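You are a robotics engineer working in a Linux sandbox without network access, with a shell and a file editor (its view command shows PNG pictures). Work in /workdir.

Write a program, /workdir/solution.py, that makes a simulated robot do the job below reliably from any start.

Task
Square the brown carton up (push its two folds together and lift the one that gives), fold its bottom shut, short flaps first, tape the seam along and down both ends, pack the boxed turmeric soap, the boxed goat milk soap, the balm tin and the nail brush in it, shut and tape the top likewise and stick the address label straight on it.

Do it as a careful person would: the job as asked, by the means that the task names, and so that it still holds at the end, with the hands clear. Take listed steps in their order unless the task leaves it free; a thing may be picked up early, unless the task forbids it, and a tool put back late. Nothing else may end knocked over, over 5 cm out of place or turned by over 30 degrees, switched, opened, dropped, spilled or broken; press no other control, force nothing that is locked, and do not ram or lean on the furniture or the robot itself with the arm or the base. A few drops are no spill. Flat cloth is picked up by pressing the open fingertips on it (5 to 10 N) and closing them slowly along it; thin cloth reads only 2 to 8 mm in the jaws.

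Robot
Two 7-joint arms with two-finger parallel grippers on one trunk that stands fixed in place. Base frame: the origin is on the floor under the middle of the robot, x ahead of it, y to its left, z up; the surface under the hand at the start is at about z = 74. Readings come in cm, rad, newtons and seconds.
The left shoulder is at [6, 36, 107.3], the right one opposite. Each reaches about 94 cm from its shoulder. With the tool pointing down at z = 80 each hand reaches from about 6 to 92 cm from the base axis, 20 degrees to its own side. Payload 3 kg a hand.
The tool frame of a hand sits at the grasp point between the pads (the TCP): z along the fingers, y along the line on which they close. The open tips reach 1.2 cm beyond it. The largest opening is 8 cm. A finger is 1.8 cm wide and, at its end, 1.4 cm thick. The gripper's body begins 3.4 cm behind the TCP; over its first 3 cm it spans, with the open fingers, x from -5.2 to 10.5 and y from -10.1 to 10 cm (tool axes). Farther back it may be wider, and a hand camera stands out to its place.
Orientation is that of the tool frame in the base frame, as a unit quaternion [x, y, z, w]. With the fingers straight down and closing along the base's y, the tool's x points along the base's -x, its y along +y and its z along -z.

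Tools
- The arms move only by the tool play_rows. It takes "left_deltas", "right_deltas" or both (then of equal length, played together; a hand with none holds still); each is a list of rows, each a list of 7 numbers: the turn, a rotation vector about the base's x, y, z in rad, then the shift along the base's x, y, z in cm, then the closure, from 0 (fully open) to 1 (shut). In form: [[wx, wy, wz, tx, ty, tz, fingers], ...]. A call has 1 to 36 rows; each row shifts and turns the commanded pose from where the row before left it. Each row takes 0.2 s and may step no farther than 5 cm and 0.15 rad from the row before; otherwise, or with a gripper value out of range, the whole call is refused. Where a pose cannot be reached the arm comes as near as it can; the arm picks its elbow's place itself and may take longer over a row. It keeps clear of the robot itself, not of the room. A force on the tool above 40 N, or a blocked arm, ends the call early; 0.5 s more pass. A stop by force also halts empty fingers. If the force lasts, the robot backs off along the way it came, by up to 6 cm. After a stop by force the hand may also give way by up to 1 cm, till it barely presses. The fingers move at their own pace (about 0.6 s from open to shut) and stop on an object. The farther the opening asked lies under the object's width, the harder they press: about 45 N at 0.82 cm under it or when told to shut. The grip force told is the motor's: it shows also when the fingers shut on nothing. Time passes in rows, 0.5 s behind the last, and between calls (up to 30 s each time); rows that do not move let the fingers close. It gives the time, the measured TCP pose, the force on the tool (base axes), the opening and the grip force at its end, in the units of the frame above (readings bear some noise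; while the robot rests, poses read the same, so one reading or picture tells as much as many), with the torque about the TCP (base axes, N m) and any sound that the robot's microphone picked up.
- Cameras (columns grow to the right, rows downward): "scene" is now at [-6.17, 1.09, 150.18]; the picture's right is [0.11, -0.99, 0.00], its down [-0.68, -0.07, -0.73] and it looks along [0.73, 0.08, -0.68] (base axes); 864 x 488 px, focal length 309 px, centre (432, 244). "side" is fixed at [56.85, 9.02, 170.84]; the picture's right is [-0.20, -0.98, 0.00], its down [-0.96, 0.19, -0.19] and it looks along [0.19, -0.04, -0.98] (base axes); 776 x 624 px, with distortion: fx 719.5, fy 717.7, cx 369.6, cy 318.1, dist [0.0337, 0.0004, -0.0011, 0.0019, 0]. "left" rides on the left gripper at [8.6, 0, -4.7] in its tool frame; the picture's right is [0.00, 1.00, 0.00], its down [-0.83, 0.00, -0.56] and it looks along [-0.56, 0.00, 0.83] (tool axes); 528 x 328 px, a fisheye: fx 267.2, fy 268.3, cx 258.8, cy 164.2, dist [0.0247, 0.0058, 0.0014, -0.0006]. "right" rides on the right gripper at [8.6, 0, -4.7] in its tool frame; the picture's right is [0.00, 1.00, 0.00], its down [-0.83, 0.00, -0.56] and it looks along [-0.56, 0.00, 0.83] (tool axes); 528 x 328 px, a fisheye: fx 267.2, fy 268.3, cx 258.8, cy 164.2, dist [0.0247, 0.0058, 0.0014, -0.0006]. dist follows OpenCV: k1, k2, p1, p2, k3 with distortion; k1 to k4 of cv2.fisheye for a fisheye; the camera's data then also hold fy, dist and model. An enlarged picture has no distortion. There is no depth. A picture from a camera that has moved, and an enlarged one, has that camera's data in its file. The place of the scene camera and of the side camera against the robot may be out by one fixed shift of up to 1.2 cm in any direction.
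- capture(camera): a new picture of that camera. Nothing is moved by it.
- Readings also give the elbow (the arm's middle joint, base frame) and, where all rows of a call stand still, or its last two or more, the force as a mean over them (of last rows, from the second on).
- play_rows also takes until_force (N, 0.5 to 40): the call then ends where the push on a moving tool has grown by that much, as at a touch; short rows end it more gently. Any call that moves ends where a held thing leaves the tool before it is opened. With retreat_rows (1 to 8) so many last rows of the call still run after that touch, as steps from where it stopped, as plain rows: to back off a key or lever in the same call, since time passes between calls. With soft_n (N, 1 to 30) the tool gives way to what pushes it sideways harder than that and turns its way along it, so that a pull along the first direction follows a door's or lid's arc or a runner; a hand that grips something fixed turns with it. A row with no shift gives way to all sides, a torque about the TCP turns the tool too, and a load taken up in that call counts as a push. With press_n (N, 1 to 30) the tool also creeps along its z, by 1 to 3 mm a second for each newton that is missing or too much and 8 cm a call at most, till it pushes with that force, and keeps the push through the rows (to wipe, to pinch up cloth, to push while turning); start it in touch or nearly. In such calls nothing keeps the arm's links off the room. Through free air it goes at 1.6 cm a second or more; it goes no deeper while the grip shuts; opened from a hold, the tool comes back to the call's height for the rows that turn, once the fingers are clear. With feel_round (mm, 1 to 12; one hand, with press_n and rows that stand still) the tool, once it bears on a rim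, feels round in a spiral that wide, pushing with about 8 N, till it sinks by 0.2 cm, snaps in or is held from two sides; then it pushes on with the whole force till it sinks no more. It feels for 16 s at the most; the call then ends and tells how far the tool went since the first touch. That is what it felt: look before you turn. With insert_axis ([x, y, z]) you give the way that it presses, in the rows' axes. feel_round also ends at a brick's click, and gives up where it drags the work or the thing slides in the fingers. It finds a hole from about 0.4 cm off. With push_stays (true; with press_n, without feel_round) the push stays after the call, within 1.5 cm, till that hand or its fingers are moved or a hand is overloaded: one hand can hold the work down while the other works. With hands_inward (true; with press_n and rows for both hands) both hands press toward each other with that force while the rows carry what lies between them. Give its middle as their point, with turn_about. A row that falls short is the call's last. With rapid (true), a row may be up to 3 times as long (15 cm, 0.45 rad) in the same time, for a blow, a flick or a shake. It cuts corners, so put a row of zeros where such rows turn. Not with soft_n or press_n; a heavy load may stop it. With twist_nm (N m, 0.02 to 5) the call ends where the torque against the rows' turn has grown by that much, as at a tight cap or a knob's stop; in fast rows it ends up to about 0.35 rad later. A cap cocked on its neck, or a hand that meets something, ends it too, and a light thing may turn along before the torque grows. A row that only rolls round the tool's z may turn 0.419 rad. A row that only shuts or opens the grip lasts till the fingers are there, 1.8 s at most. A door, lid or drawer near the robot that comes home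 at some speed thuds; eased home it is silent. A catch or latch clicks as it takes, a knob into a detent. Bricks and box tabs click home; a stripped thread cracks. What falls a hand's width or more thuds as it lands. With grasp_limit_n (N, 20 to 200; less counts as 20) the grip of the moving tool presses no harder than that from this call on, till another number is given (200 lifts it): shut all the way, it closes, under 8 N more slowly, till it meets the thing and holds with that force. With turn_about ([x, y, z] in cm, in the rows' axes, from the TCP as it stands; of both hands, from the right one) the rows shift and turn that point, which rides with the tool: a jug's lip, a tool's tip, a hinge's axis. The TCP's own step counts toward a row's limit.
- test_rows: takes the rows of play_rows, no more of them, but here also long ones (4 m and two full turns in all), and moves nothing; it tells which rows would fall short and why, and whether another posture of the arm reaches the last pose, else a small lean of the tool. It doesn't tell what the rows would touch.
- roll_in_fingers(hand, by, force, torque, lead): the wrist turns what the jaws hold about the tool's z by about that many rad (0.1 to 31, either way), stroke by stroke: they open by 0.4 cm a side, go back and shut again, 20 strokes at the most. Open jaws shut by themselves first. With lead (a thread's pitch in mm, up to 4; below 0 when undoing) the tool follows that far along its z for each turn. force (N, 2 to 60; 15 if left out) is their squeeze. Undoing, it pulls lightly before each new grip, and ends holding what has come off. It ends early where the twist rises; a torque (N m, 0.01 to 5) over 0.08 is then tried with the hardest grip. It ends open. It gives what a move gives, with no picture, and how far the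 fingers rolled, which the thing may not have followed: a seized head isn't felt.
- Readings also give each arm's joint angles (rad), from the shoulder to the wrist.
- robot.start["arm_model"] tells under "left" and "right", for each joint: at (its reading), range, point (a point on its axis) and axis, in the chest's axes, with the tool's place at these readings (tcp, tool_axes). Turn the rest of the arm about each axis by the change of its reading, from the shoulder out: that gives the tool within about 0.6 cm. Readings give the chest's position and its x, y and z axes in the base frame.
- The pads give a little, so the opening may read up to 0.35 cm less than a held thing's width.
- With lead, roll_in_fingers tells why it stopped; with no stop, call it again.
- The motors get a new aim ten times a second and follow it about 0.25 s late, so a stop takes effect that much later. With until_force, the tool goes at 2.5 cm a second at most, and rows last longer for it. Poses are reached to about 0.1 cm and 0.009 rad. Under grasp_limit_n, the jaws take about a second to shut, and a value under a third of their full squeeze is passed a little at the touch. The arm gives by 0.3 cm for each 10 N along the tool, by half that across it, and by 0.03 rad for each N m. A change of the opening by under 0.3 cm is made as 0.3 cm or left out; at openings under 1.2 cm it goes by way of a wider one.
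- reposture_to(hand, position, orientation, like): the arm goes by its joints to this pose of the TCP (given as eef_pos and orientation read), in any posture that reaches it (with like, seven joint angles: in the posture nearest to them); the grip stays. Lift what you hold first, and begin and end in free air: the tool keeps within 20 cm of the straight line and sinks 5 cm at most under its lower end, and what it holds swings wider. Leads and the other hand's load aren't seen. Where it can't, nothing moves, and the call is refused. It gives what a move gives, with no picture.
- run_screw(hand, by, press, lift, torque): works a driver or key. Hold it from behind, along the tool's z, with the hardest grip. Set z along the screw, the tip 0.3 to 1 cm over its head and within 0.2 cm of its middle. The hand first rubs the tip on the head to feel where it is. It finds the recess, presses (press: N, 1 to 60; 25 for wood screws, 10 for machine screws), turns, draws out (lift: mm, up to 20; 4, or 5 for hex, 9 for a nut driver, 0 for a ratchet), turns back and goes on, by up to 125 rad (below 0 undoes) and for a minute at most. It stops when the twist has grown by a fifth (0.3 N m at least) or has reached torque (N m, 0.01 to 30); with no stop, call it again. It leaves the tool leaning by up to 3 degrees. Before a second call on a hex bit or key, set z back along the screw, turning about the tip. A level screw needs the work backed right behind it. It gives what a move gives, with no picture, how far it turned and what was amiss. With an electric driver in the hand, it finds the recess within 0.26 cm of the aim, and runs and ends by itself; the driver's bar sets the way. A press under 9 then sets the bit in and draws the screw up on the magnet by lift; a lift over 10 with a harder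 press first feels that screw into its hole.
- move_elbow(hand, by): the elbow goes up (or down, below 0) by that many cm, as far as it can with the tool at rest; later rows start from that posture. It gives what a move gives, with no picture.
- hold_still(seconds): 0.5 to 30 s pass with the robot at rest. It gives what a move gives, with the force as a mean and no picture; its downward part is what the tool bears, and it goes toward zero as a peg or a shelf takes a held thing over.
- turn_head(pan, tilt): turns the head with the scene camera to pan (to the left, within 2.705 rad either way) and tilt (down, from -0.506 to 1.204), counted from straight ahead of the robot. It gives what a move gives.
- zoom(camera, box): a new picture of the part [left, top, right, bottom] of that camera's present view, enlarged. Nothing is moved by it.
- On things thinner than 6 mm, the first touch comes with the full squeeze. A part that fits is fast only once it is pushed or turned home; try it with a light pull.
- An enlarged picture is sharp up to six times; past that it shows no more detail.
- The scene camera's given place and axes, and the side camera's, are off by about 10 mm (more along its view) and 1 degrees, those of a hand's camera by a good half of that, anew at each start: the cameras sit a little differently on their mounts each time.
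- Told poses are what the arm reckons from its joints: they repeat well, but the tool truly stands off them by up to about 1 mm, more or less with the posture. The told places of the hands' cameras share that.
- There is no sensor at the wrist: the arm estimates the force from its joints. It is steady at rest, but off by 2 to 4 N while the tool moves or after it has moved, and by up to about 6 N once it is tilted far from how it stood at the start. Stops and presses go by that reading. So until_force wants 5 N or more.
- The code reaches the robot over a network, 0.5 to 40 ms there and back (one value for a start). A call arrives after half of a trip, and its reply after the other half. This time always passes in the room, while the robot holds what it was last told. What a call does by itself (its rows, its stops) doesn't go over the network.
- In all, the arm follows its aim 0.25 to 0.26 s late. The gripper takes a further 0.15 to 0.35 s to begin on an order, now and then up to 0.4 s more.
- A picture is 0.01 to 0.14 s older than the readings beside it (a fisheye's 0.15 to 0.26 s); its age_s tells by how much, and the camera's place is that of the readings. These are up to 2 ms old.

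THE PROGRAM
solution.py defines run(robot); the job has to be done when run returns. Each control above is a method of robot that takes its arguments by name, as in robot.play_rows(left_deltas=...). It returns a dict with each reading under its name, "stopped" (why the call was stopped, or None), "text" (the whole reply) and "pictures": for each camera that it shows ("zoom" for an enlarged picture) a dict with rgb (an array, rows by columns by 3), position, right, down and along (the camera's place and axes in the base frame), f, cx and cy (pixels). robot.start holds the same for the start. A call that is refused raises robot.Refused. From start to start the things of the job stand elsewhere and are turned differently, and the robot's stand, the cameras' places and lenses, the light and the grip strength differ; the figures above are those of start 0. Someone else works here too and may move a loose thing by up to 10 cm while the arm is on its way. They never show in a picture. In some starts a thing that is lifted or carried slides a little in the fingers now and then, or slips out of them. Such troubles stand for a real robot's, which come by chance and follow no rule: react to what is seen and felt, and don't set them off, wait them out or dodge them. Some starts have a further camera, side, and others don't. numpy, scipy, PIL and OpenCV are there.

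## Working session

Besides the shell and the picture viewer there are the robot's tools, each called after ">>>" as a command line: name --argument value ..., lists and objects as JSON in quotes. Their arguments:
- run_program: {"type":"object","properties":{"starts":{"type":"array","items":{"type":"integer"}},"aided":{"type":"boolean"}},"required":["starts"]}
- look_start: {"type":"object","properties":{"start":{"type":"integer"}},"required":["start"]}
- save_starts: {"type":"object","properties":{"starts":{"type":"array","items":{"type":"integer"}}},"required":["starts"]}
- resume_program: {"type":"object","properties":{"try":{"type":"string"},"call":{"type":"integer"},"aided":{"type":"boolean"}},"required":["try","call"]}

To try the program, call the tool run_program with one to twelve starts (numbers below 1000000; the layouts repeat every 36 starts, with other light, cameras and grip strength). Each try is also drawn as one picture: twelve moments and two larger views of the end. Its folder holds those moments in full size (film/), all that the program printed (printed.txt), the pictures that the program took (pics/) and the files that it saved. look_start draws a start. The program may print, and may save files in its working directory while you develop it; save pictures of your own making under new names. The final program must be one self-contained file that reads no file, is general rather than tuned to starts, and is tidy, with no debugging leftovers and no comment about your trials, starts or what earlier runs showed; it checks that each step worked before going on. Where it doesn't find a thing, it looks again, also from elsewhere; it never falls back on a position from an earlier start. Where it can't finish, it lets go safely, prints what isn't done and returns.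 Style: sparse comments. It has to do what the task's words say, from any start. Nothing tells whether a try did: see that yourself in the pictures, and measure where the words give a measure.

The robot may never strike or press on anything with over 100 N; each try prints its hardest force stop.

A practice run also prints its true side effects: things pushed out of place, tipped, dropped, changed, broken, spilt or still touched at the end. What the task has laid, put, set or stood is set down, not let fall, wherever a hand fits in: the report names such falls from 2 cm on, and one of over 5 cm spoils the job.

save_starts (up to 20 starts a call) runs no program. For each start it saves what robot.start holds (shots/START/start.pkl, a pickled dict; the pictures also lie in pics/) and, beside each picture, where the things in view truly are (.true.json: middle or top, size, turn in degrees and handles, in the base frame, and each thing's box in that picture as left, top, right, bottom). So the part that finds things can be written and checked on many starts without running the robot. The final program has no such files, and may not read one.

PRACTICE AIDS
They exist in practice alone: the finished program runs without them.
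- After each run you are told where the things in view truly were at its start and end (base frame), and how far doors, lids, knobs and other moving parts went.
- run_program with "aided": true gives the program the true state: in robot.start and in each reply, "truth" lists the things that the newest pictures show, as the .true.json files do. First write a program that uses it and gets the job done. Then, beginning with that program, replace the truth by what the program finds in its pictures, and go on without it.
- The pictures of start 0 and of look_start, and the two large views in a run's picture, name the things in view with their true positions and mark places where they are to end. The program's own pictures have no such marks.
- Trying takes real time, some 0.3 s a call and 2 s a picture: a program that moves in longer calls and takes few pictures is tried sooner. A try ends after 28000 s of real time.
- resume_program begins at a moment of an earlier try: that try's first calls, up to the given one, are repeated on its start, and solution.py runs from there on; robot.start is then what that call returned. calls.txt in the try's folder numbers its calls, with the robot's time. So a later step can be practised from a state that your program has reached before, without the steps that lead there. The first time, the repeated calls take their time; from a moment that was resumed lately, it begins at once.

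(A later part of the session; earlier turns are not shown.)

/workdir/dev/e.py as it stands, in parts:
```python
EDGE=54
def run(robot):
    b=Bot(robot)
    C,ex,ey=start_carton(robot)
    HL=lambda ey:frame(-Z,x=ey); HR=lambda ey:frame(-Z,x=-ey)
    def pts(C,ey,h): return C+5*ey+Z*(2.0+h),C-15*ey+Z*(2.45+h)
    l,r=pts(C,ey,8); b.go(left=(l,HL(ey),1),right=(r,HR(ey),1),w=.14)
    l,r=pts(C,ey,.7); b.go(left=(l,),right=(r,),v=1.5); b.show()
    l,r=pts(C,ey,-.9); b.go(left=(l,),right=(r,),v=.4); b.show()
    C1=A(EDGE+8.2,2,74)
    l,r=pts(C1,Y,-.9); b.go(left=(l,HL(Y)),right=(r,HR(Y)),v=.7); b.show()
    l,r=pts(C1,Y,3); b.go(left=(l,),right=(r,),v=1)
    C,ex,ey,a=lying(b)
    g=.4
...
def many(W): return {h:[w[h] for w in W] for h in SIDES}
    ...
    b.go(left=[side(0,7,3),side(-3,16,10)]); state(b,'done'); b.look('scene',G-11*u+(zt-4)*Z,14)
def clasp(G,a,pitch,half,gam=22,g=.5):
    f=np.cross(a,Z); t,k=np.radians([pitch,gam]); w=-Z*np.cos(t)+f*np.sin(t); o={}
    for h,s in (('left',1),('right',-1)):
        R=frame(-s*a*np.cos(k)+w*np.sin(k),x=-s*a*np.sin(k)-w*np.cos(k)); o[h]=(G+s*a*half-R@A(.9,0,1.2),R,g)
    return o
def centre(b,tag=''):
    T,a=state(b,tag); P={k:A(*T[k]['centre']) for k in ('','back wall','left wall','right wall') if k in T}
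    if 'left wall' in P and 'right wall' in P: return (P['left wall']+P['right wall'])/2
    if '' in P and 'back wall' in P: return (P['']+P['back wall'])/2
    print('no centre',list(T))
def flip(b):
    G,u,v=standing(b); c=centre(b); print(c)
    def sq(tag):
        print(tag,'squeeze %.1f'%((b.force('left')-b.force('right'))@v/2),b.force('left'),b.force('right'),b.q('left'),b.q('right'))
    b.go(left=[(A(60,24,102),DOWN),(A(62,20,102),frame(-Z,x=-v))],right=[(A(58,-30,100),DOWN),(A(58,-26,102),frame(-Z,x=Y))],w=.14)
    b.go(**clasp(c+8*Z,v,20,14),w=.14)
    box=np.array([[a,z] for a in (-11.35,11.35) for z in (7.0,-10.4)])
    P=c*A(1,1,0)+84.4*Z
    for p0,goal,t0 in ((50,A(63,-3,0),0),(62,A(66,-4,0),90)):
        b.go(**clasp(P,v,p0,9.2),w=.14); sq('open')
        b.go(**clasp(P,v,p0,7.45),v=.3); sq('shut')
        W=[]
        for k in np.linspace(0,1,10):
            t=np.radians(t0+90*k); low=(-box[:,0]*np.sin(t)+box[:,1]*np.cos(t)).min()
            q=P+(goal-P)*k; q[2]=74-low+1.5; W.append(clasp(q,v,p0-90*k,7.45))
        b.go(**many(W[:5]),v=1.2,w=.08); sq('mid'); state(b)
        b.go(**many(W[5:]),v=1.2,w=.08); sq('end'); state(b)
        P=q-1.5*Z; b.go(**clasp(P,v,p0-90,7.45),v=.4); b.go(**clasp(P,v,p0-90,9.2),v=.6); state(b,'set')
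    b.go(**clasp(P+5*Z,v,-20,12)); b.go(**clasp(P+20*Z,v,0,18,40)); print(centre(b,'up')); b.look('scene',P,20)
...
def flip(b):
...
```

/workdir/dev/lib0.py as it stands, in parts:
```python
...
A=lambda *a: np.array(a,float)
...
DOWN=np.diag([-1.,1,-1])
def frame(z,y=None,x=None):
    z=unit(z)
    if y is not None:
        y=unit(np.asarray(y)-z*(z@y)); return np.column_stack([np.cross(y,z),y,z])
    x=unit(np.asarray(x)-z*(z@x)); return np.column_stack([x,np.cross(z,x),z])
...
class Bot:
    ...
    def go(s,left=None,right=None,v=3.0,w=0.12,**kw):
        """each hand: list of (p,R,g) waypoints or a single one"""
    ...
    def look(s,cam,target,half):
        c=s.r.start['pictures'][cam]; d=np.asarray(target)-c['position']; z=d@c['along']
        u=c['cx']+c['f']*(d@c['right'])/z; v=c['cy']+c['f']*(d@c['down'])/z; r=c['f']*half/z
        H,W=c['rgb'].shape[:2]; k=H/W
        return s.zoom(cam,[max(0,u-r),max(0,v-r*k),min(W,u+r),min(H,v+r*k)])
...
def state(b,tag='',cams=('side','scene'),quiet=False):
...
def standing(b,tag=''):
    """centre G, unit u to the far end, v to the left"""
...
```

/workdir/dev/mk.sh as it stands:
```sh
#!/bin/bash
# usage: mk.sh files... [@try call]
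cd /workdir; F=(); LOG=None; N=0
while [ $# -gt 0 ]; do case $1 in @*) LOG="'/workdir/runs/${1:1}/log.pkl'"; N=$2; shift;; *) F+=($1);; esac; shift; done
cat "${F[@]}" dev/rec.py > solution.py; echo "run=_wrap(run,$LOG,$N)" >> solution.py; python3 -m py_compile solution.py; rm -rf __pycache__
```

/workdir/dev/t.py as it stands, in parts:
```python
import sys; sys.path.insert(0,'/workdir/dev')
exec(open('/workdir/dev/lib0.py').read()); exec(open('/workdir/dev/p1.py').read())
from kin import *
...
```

>>> resume_program --try "047_start26" --call 178 --aided true

```text
start 26: the program ran to its end; ended at 336 s after 45 calls; force stops 0; side effects: none; picture: runs/048_start26/film.png
truly, at the start (base frame, cm): brown carton middle [68.6, -0.9, 74.2], turned -103.0 degrees; boxed turmeric soap middle [62.9, 23.7, 75.8], turned -96.0 degrees; brown carton inside top [64.5, 0.1, 81.8], turned -103.0 degrees; boxed goat milk soap middle [64.6, 35.6, 75.8], turned -91.0 degrees; balm tin middle [72.7, 21.8, 75.8], turned -98.0 degrees; nail brush middle [74.8, 33.6, 75.9], turned -104.0 degrees; address label middle [88.2, 23.1, 81.5], turned -93.0 degrees; brown carton back bottom flap middle [56.7, -13.5, 75.1], turned to 0.0 degrees (shut 90.0, open 0.0); brown carton front bottom flap middle [60.2, 1.1, 74.2], turned to 0.0 degrees (shut 90.0, open 0.0); brown carton right bottom flap middle [56.3, -17.0, 74.4], turned to -0.0 degrees (shut 90.0, open 0.0); brown carton left bottom flap middle [61.4, 4.4, 74.8], turned to 0.0 degrees (shut 90.0, open 0.0); brown carton back wall middle [65.1, -15.5, 75.1], turned to 178.0 degrees (shut 90.0, open 0.0); brown carton left wall middle [69.4, 2.5, 74.8], turned to 2.0 degrees (shut 90.0, open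 0.0); brown carton back top flap middle [73.5, -17.5, 75.1], turned to 0.0 degrees (shut 90.0, open 0.0); goods mat middle [68.9, 28.9, 74.2], turned -98.0 degrees; brown carton front top flap middle [77.0, -2.9, 74.2], turned to 0.0 degrees (shut 90.0, open 0.0)
truly, at the end (base frame, cm): brown carton middle [67.1, 3.8, 86.4], turned 163.0 degrees; boxed turmeric soap middle [62.9, 23.7, 75.8], turned -96.0 degrees; brown carton inside top [64.8, -3.5, 90.6], turned 163.0 degrees; boxed goat milk soap middle [64.6, 35.6, 75.8], turned -91.0 degrees; balm tin middle [72.7, 21.8, 75.8], turned -98.0 degrees; nail brush middle [74.8, 33.6, 75.9], turned -104.0 degrees; address label middle [88.2, 23.1, 81.5], turned -93.0 degrees; brown carton back wall middle [62.0, -10.7, 86.4], turned to 92.6 degrees (shut 90.0, open 0.0); brown carton front bottom flap middle [65.9, 0.1, 91.2], turned to 90.2 degrees (shut 90.0, open 0.0); brown carton back bottom flap middle [63.1, -7.1, 91.2], turned to 90.1 degrees (shut 90.0, open 0.0); brown carton back top flap middle [62.0, -10.7, 77.8], turned to 0.7 degrees (shut 90.0, open 0.0); brown carton front top flap middle [67.0, 3.8, 77.8], turned to 0.7 degrees (shut 90.0, open 0.0); brown carton left bottom flap middle [71.6, -5.4, 90.6], turned to 93.0 degrees (shut 90.0, open 0.0); brown carton right bottom flap middle [57.4, -1.5, 90.8], turned to 90.0 degrees (shut 90.0, open 0.0); brown carton right wall middle [53.8, -0.2, 86.4], turned to 87.4 degrees (shut 90.0, open 0.0); brown carton left wall middle [75.2, -6.7, 86.4], turned to 87.4 degrees (shut 90.0, open 0.0)
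truly, parts that move: brown carton back bottom flap turns from 90 (shut) to 0 (open) degrees: 0 at the start, 0 to 90.3 on the way, 90.1 at the end; brown carton front bottom flap turns from 90 (shut) to 0 (open) degrees: 0 at the start, 0 to 90.4 on the way, 90.2 at the end; brown carton right bottom flap turns from 90 (shut) to 0 (open) degrees: -0 at the start, -0 to 90.9 on the way, 90 at the end; brown carton left bottom flap turns from 90 (shut) to 0 (open) degrees: 0 at the start, 0 to 93.9 on the way, 93 at the end; brown carton back wall turns from 90 (shut) to 0 (open) degrees: 178 at the start, 92.6 to 178 on the way, 92.6 at the end; brown carton left wall turns from 90 (shut) to 0 (open) degrees: 2 at the start, 2 to 87.4 on the way, 87.4 at the end; brown carton back top flap turns from 90 (shut) to 0 (open) degrees: 0 at the start, 0 to 0.7 on the way, 0.7 at the end; brown carton front top flap turns from 90 (shut) to 0 (open) degrees: 0 at the start, 0 to 0.9 on the way, 0.7 at the end
[179]  th 87.4 kB90 kT0 fB90 fT1 lB93 rB90 | in [64.8, -3.6, 90.6] 163.0 | c [67.0, 3.8, 86.4] 163.0 90 Fl [-0.5  1.8  0.8] Fr [-2.8  2.2  1.6]
[180]  th 87.4 kB90 kT0 fB90 fT1 lB93 rB90 | in [64.8, -3.6, 90.6] 163.0 | c [67.0, 3.8, 86.4] 163.0 90 Fl [-0.5  1.8  0.8] Fr [-2.8  2.2  1.6]
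[187] 22 7.45 F 9.5 rose 0.0 0.0
[193] 22 7.0 F 15.0 rose 0.0 0.0
[201] 10 7.45 F 11.0 rose 1.5 1.5
[207] 10 7.0 F 15.8 rose 1.4 1.4
[215] 0 7.45 F 8.9 rose 1.4 1.4
[221] 0 7.0 F 17.4 rose 1.4 1.4
```

```bash
cd /workdir; python3 - <<'E'
s=open('dev/p1.py').read()
s=s.replace("def clasp(G,a,pitch,half,gam=22,g=.5)","def clasp(G,a,pitch,half,gam=9,g=.55)")
s=s.replace("""    b.go(left=[(A(60,24,102),DOWN),(A(62,20,102),frame(-Z,x=-v))],right=[(A(58,-30,100),DOWN),(A(58,-26,102),frame(-Z,x=Y))],w=.14)
    b.go(**clasp(c+8*Z,v,20,14),w=.14)
    box=np.array([[a,z] for a in (-11.35,11.35) for z in (7.0,-10.4)])
    P=c*A(1,1,0)+84.4*Z
""","""    if b.R['left'][2,0]<.3: b.go(left=[(A(60,24,102),DOWN),(A(62,20,102),frame(-Z,x=-v))],right=[(A(58,-30,100),DOWN),(A(58,-26,102),frame(-Z,x=Y))],w=.14)
    b.go(**clasp(c+8*Z,v,20,14),w=.14)
    box=np.array([[a,z] for a in (-11.35,11.35) for z in (7.4,-10.0)])
    P=c*A(1,1,0)+84.0*Z
""")
s=s.replace("for p0,goal,t0 in ((50,","for p0,goal,t0 in ((48,")
s+='''
def flare(b,G,u,v,top=100):
    zl=83.8
    def fl(f,r,gam=72,off=.9):
        o={}; t=np.radians(f); g=np.radians(gam)
        for h,s in (('left',1),('right',-1)):
            R=frame(-s*v*np.cos(g)-Z*np.sin(g),x=s*v*np.sin(g)-Z*np.cos(g))
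            c=G+s*v*(7.67+r*np.sin(t)-off*np.cos(t))+Z*(zl+r*np.cos(t)+off*np.sin(t))
            o[h]=(c-R@A(0,0,.5),R,.6)
        return o
    b.go(left=[(A(62,20,104),frame(-Z,x=-v)),(A(60,22,104),DOWN)],right=[(A(58,-26,104),frame(-Z,x=Y)),(A(58,-28,104),DOWN)],w=.14)
    b.go(**fl(0,12,85,2.2),w=.14); b.go(**fl(0,6.3,85,2.2),v=1); state(b,'in')
    b.go(**many([fl(f,6.0,85,1.1) for f in (5,20,40,60)]),v=.7); state(b,60)
    b.go(**many([fl(f,5.6,85,1.0) for f in (80,top)]),v=.7); b.last=b.r.hold_still(seconds=4); state(b,top)
    b.go(**many([fl(70,5.6,85,1.5),fl(45,6,85,2),fl(20,14,85,2)]),v=1.2); state(b,'flared')
'''
open('dev/p1.py','w').write(s)
open('dev/e.py','w').write(s+'''
def run(robot):
    b=Bot(robot); b.g={'left':.5,'right':.5}
    flip(b); G,u,v=standing(b); G=centre(b)*A(1,1,0); flare(b,G,u,v); b.look('scene',G+80*Z,22)
''')
E
dev/mk.sh dev/lib0.py dev/e.py
```

```text
(no output)
```

>>> resume_program --try "047_start26" --call 178 --aided true

```text
start 26: the program crashed; ended at 310 s after 24 calls; force stops 0; side effects: none; picture: runs/049_start26/film.png
truly, at the start (base frame, cm): brown carton middle [68.6, -0.9, 74.2], turned -103.0 degrees; boxed turmeric soap middle [62.9, 23.7, 75.8], turned -96.0 degrees; brown carton inside top [64.5, 0.1, 81.8], turned -103.0 degrees; boxed goat milk soap middle [64.6, 35.6, 75.8], turned -91.0 degrees; balm tin middle [72.7, 21.8, 75.8], turned -98.0 degrees; nail brush middle [74.8, 33.6, 75.9], turned -104.0 degrees; address label middle [88.2, 23.1, 81.5], turned -93.0 degrees; brown carton back bottom flap middle [56.7, -13.5, 75.1], turned to 0.0 degrees (shut 90.0, open 0.0); brown carton front bottom flap middle [60.2, 1.1, 74.2], turned to 0.0 degrees (shut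 90.0, open 0.0); brown carton right bottom flap middle [56.3, -17.0, 74.4], turned to -0.0 degrees (shut 90.0, open 0.0); brown carton left bottom flap middle [61.4, 4.4, 74.8], turned to 0.0 degrees (shut 90.0, open 0.0); brown carton back wall middle [65.1, -15.5, 75.1], turned to 178.0 degrees (shut 90.0, open 0.0); brown carton left wall middle [69.4, 2.5, 74.8], turned to 2.0 degrees (shut 90.0, open 0.0); brown carton back top flap middle [73.5, -17.5, 75.1], turned to 0.0 degrees (shut 90.0, open 0.0); goods mat middle [68.9, 28.9, 74.2], turned -98.0 degrees; brown carton front top flap middle [77.0, -2.9, 74.2], turned to 0.0 degrees (shut 90.0, open 0.0)
truly, at the end (base frame, cm): brown carton middle [68.3, 3.3, 79.0], turned -18.0 degrees; boxed turmeric soap middle [62.9, 23.7, 75.8], turned -96.0 degrees; brown carton inside top [66.0, -4.0, 74.8], turned -18.0 degrees; boxed goat milk soap middle [64.6, 35.6, 75.8], turned -91.0 degrees; balm tin middle [72.7, 21.8, 75.8], turned -98.0 degrees; nail brush middle [74.8, 33.6, 75.9], turned -104.0 degrees; address label middle [88.2, 23.1, 81.5], turned -93.0 degrees; brown carton back top flap middle [64.2, -11.4, 87.6], turned to 0.3 degrees (shut 90.0, open 0.0); brown carton front top flap middle [68.3, 3.3, 87.6], turned to 0.6 degrees (shut 90.0, open 0.0); brown carton back wall middle [64.2, -11.5, 79.0], turned to 92.5 degrees (shut 90.0, open 0.0); brown carton left top flap middle [55.6, -0.6, 87.2], turned to 0.0 degrees (shut 90.0, open 0.0); brown carton right top flap middle [76.9, -7.5, 87.2], turned to 0.1 degrees (shut 90.0, open 0.0); goods mat middle [68.9, 28.9, 74.2], turned -98.0 degrees; brown carton back bottom flap middle [65.4, -7.8, 74.2], turned to 90.2 degrees (shut 90.0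, open 0.0); brown carton front bottom flap middle [67.1, -0.3, 74.2], turned to 90.3 degrees (shut 90.0, open 0.0); brown carton left wall middle [55.6, -0.6, 79.0], turned to 87.5 degrees (shut 90.0, open 0.0)
truly, parts that move: brown carton back bottom flap turns from 90 (shut) to 0 (open) degrees: 0 at the start, 0 to 90.2 on the way, 90.2 at the end; brown carton front bottom flap turns from 90 (shut) to 0 (open) degrees: 0 at the start, 0 to 90.3 on the way, 90.3 at the end; brown carton right bottom flap turns from 90 (shut) to 0 (open) degrees: -0 at the start, -0 to 90.3 on the way, 90 at the end; brown carton left bottom flap turns from 90 (shut) to 0 (open) degrees: 0 at the start, 0 to 93 on the way, 90.9 at the end; brown carton back wall turns from 90 (shut) to 0 (open) degrees: 178 at the start, 92.5 to 178 on the way, 92.5 at the end; brown carton left wall turns from 90 (shut) to 0 (open) degrees: 2 at the start, 2 to 87.5 on the way, 87.5 at the end; brown carton back top flap turns from 90 (shut) to 0 (open) degrees: 0 at the start, 0 to 0.5 on the way, 0.3 at the end; brown carton front top flap turns from 90 (shut) to 0 (open) degrees: 0 at the start, 0 to 0.6 on the way, 0.6 at the end
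-6.  -3.6  1.2] [-0.23  1.05  0.52  1.46  0.93  1.39  1.56] [-0.41  0.7   0.56  2.13  1.61  1.05  1.1 ]
[9]  th 87.4 kB90 kT0 fB90 fT1 lB93 lT-0 rB90 | in None None | c [67.8, 3.7, 86.6] -69.0 91 Fl [-0.4 10.7  1.1] Fr [-6.  -3.6  1.2]
[12] set th 87.4 kB90 kT0 fB90 fT1 lB92 lT-0 rB90 | in None None | c [67.8, 3.6, 85.4] -108.0 93 Fl [-4.4  1.5  2.6] Fr [-3.   3.3  0.9]
[13] open squeeze -0.8 [-3.7  1.2  1.8] [-3.6  2.8  2.6] [-0.47  1.15  0.8   1.63  0.9   1.06 -0.31] [-0.39  0.69  0.52  2.2   1.94  1.07 -0.92]
[14] shut squeeze 8.4 [-0.8 10.1  2.9] [-7.6 -5.3  3.6] [-0.46  1.14  0.81  1.64  0.91  1.04 -0.31] [-0.37  0.7   0.53  2.18  1.96  1.06 -0.93]
[15] mid squeeze 8.0 [-5.9 11.1  1.6] [-4.7 -6.1  1.5] [-0.36  1.04  0.7   1.57  0.92  1.15  0.46] [-0.4   0.62  0.58  2.16  1.83  0.97 -0.07]
[16]  th 87.4 kB90 kT0 fB90 fT1 lB92 lT0 rB90 | in None None | c [68.5, 3.4, 87.0] -18.0 90 Fl [-5.9 11.1  1.6] Fr [-4.7 -6.1  1.5]
[17] end squeeze 7.5 [-2.9  9.6  3.8] [-3.2 -5.9  2.6] [-0.18  1.22  0.53  1.26  0.87  1.37  1.35] [-0.38  0.83  0.52  2.    1.59  1.01  0.85]
[18]  th 87.5 kB90 kT0 fB90 fT1 lB91 rB90 | in [65.7, -3.9, 76.1] -18.0 | c [68.2, 3.4, 80.2] -18.0 90 Fl [-2.9  9.6  3.8] Fr [-3.2 -5.9  2.6]
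[21] set th 87.5 kB90 kT0 fB90 fT1 lB91 rB90 | in [66.0, -4.0, 74.8] -18.0 | c [68.3, 3.3, 79.0] -18.0 90 Fl [-4.  -1.5  0.8] Fr [-2.   4.3  3.4]
[24] up th 87.5 kB90 kT0 fB90 fT1 lT0 rT0 | in [66.0, -4.0, 74.8] -18.0 | c [68.3, 3.3, 79.0] -18.0 90 Fl [-0.7  0.8  0.8] Fr [-2.3  2.4  2.1]
[24] [66.25 -4.1  79.  ]
Traceback (most recent call last):
  File "solution.py", line 379, in run
    _REC[0]=_Rec(robot,log,n); fn(_REC[0])
                               ~~^^^^^^^^^
  File "solution.py", line 334, in run
    flip(b); G,u,v=standing(b); G=centre(b)*A(1,1,0); flare(b,G,u,v); b.look('scene',G+80*Z,22)
    ~~~~^^^
  File "solution.py", line 311, in flip
    b.go(**clasp(P+5*Z,v,-20,12)); b.go(**clasp(P+20*Z,v,0,18,40)); print(centre(b,'up')); b.look('scene',P,20)
                                                                                           ~~~~~~^^^^^^^^^^^^^^
  File "solution.py", line 74, in look
    c=s.r.start['pictures'][cam]; d=np.asarray(target)-c['position']; z=d@c['along']
      ~~~~~~~~~~~~~~~~~~~~~^^^^^
KeyError: 'scene'
```

```bash
cd /workdir; ls; ls dev; cat dev/lib0.py; cat dev/mk.sh
```

```text
dev
pics
runs
shots
solution.py
start0
cam.py
e.py
e2.py
e3.py
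e4.py
e5.py
e_sq.py
kin.py
lf.txt
lib0.py
mk.sh
p1.py
rec.py
s.png
sheet.py
summ.py
summ.txt
t.py
import numpy as np, os, sys, pickle
from scipy.spatial.transform import Rotation as Rot, Slerp
np.set_printoptions(precision=2, suppress=True, linewidth=160)
A=lambda *a: np.array(a,float)
def unit(v):
    v=np.asarray(v,float); return v/np.linalg.norm(v)
def rot(axis,deg): return Rot.from_rotvec(unit(axis)*np.radians(deg)).as_matrix()
X,Y,Z=np.eye(3)
DOWN=np.diag([-1.,1,-1])
def frame(z,y=None,x=None):
    z=unit(z)
    if y is not None:
        y=unit(np.asarray(y)-z*(z@y)); return np.column_stack([np.cross(y,z),y,z])
    x=unit(np.asarray(x)-z*(z@x)); return np.column_stack([x,np.cross(z,x),z])
SIDES=('left','right')
class Bot:
    def __init__(s,robot):
        s.r=robot; s.last=robot.start; s.p={}; s.R={}; s.g={}
        for h in SIDES:
            s.sync(h); s.g[h]=0.0 if s.last[h+'_width']>7.9 else (1.0 if s.last[h+'_gripper_force']>5 else 1-s.last[h+'_width']/8)
    def sync(s,h):
        s.p[h]=np.array(s.last[h+'_eef_pos']); s.R[h]=Rot.from_quat(s.last[h+'_orientation']).as_matrix()
    def pos(s,h): return np.array(s.last[h+'_eef_pos'])
    def force(s,h): return np.array(s.last[h+'_force'])
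    def seg(s,p0,R0,p1,R1,v,w):
        rv=Rot.from_matrix(R1@R0.T).as_rotvec()
        return max(1,int(np.ceil(max(np.linalg.norm(p1-p0)/v,np.linalg.norm(rv)/w))))
    def go(s,left=None,right=None,v=3.0,w=0.12,**kw):
        """each hand: list of (p,R,g) waypoints or a single one"""
        W={h:([x] if isinstance(x,tuple) else x) for h,x in (('left',left),('right',right)) if x is not None}
        n=max(len(x) for x in W.values())
        cur={h:(s.p[h],s.R[h],s.g[h]) for h in W}
        P={h:[] for h in W}
        for i in range(n):
            nx={}
            for h in W:
                t=W[h][min(i,len(W[h])-1)]; t=tuple(t)+(None,)*(3-len(t))
                nx[h]=tuple(cur[h][k] if t[k] is None else t[k] for k in range(3))
            m=max(s.seg(cur[h][0],cur[h][1],np.asarray(nx[h][0],float),nx[h][1],v,w) for h in W)
            for h in W:
                rv=Rot.from_matrix(nx[h][1]@cur[h][1].T).as_rotvec()
                for k in range(1,m+1):
                    P[h].append((cur[h][0]+(np.asarray(nx[h][0],float)-cur[h][0])*k/m,Rot.from_rotvec(rv*k/m).as_matrix()@cur[h][1],nx[h][2]))
                cur[h]=(np.asarray(nx[h][0],float),nx[h][1],nx[h][2])
        return s.play(P,**kw)
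    def play(s,P,**kw):
        N=len(next(iter(P.values())))
        for a in range(0,N,36):
            args={}
            for h in P:
                rows=[]; p,R=s.p[h],s.R[h]
                for q,Q,g in P[h][a:a+36]:
                    rows.append([float(x) for x in (*Rot.from_matrix(Q@R.T).as_rotvec(),*(q-p),g)]); p,R=q,Q
                args[h+'_deltas']=rows; s.p[h],s.R[h],s.g[h]=p,R,g
            s.last=s.r.play_rows(**args,**kw)
            extra=[l for l in s.last['text'].split('\n') if not l.startswith(('t:','left_','right_','chest','head','left joints allow','right joints allow','stops so'))]
            if extra: print('   >>',' | '.join(extra))
            bad=s.last['stopped'] or 'out of reach' in s.last['text']
            if bad or any(k in kw for k in ('soft_n','press_n')):
                for h in P: s.sync(h)
            if bad: return False
        return True
    def show(s,tag='',hs=SIDES):
        print(tag,'t',s.last['t'],*[f"| {h[0]} {s.pos(h)} F {s.force(h)} w {s.last[h+'_width']} " for h in hs])
    def q(s,h): return np.array(s.last[h+'_joint angles'])
    def truth(s,cam='side',key='carton'):
        s.cap(cam)
        for t in sorted(s.tr or [],key=lambda t:t['name']):
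            if key in t['name']: print('    ',t['name'].replace('brown carton','C'),*[f'{k} {t[k]}' for k in ('centre','top','yaw','tilt','now') if k in t])
    def repo(s,h,p,R,like=None):
        kw={} if like is None else {'like':[float(x) for x in like]}
        s.last=s.r.reposture_to(hand=h,position=[float(x) for x in p],orientation=[float(x) for x in Rot.from_matrix(R).as_quat()],**kw); s.sync(h)
    def look(s,cam,target,half):
        c=s.r.start['pictures'][cam]; d=np.asarray(target)-c['position']; z=d@c['along']
        u=c['cx']+c['f']*(d@c['right'])/z; v=c['cy']+c['f']*(d@c['down'])/z; r=c['f']*half/z
        H,W=c['rgb'].shape[:2]; k=H/W
        return s.zoom(cam,[max(0,u-r),max(0,v-r*k),min(W,u+r),min(H,v+r*k)])
    def zoom(s,cam,box): 
        r=s.r.zoom(camera=cam,box=[int(b) for b in box]); s.tr=r.get('truth'); return r['pictures']['zoom']
    def cap(s,cam):
        r=s.r.capture(camera=cam); s.tr=r.get('truth'); return r['pictures'][cam]
    def aim(s,target,along,dist,up=None):
        """tool pose whose camera looks along 'along' at target"""
        a=unit(along); d=unit((X if up is None else up)-a*(a@(X if up is None else up))); r=np.cross(d,a)
        Rc=np.column_stack([r,d,a]); Rt=np.column_stack([A(0,1,0),A(-.827,0,-.562),A(-.562,0,.827)])
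        R=Rc@Rt.T; R=Rot.from_matrix(R).as_matrix()
        return (np.asarray(target)-a*dist-R@A(8.6,0,-4.7),R)
def wall(b,cams=('side',)):
    T={}
    for c in cams:
        b.cap(c); T.update({t['name'][13:]:t for t in b.tr if 'carton' in t['name']})
    ab=lambda k:''.join(w[0] if w not in('back','bottom') else w[:2] for w in k.split()[:2])
    print('   ',*[f"{k}:{t.get('centre',t.get('top'))} {t.get('now',t.get('yaw'))} {t.get('tilt','')};" for k,t in T.items() if k==('' if '' in T else 'inside')],*[f"{ab(k)} {t['now']:.0f}" for k,t in sorted(T.items()) if 'now' in t])
    return T
def start_carton(robot):
    t=[t for t in robot.start['truth'] if t['name']=='brown carton inside'][0]
    Rc=rot(Z,t['yaw']+90); return A(*t['top'][:2],74)+Rc@A(4.15,0,0),Rc@X,Rc@Y

def state(b,tag='',cams=('side','scene'),quiet=False):
    T={}
    for c in cams:
        b.cap(c); T.update({t['name'][13:]:t for t in b.tr if 'carton' in t['name']})
        if '' in T and len(T)>6: break
    w=[T[k]['now'] if k!='back wall' else 180-T[k]['now'] for k in ('left wall','right wall','back wall') if k in T]
    a=w[0] if w else None
    fl=' '.join(f"{k[0] if k[:2]!='ba' else 'k'}{k.split()[1][0].upper()}{t['now']:.0f}" for k,t in sorted(T.items()) if 'flap' in k)
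    t=T.get('inside') or {}; c=T.get('') or {}
    if not quiet: print(tag,'th',a and round(a,1),fl,'| in',t.get('top'),t.get('yaw'),'| c',c.get('centre'),c.get('yaw'),c.get('tilt'),'Fl',b.force('left'),'Fr',b.force('right'))
    return T,a
def lying(b,tag=''):
    T,a=state(b,tag)
    if 'inside' not in T:
        t=T['']; Rc=rot(Z,t['yaw']+90); return A(*t['centre'][:2],74),Rc@X,Rc@Y,a
    t=T['inside']; Rc=rot(Z,t['yaw']+90)
    return A(*t['top'][:2],74)+Rc@A(4.15,0,0),Rc@X,Rc@Y,a
def standing(b,tag=''):
    """centre G, unit u to the far end, v to the left"""
    T,a=state(b,tag)
    if '' in T: t=T['']; k=''
    else: t=T['back wall']; k='b'
    if 'inside' in T:
        G=A(*T['inside']['top']); yaw=T['inside']['yaw']
    else:
        yaw=t['yaw']; G=None
    u=rot(Z,yaw)@X; u=u*np.sign(u[0]); v=np.cross(Z,u)
    if G is None:
        if '' in T and 'back wall' in T: G=(A(*T['']['centre'])+A(*T['back wall']['centre']))/2
        else: G=A(*t['centre']); G=G+7.67*v*np.sign((A(66,-3,0)-G)@v)
    G[2]=0
    return G,u,v
#!/bin/bash
# usage: mk.sh files... [@try call]
cd /workdir; F=(); LOG=None; N=0
while [ $# -gt 0 ]; do case $1 in @*) LOG="'/workdir/runs/${1:1}/log.pkl'"; N=$2; shift;; *) F+=($1);; esac; shift; done
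cat "${F[@]}" dev/rec.py > solution.py; echo "run=_wrap(run,$LOG,$N)" >> solution.py; python3 -m py_compile solution.py; rm -rf __pycache__
```

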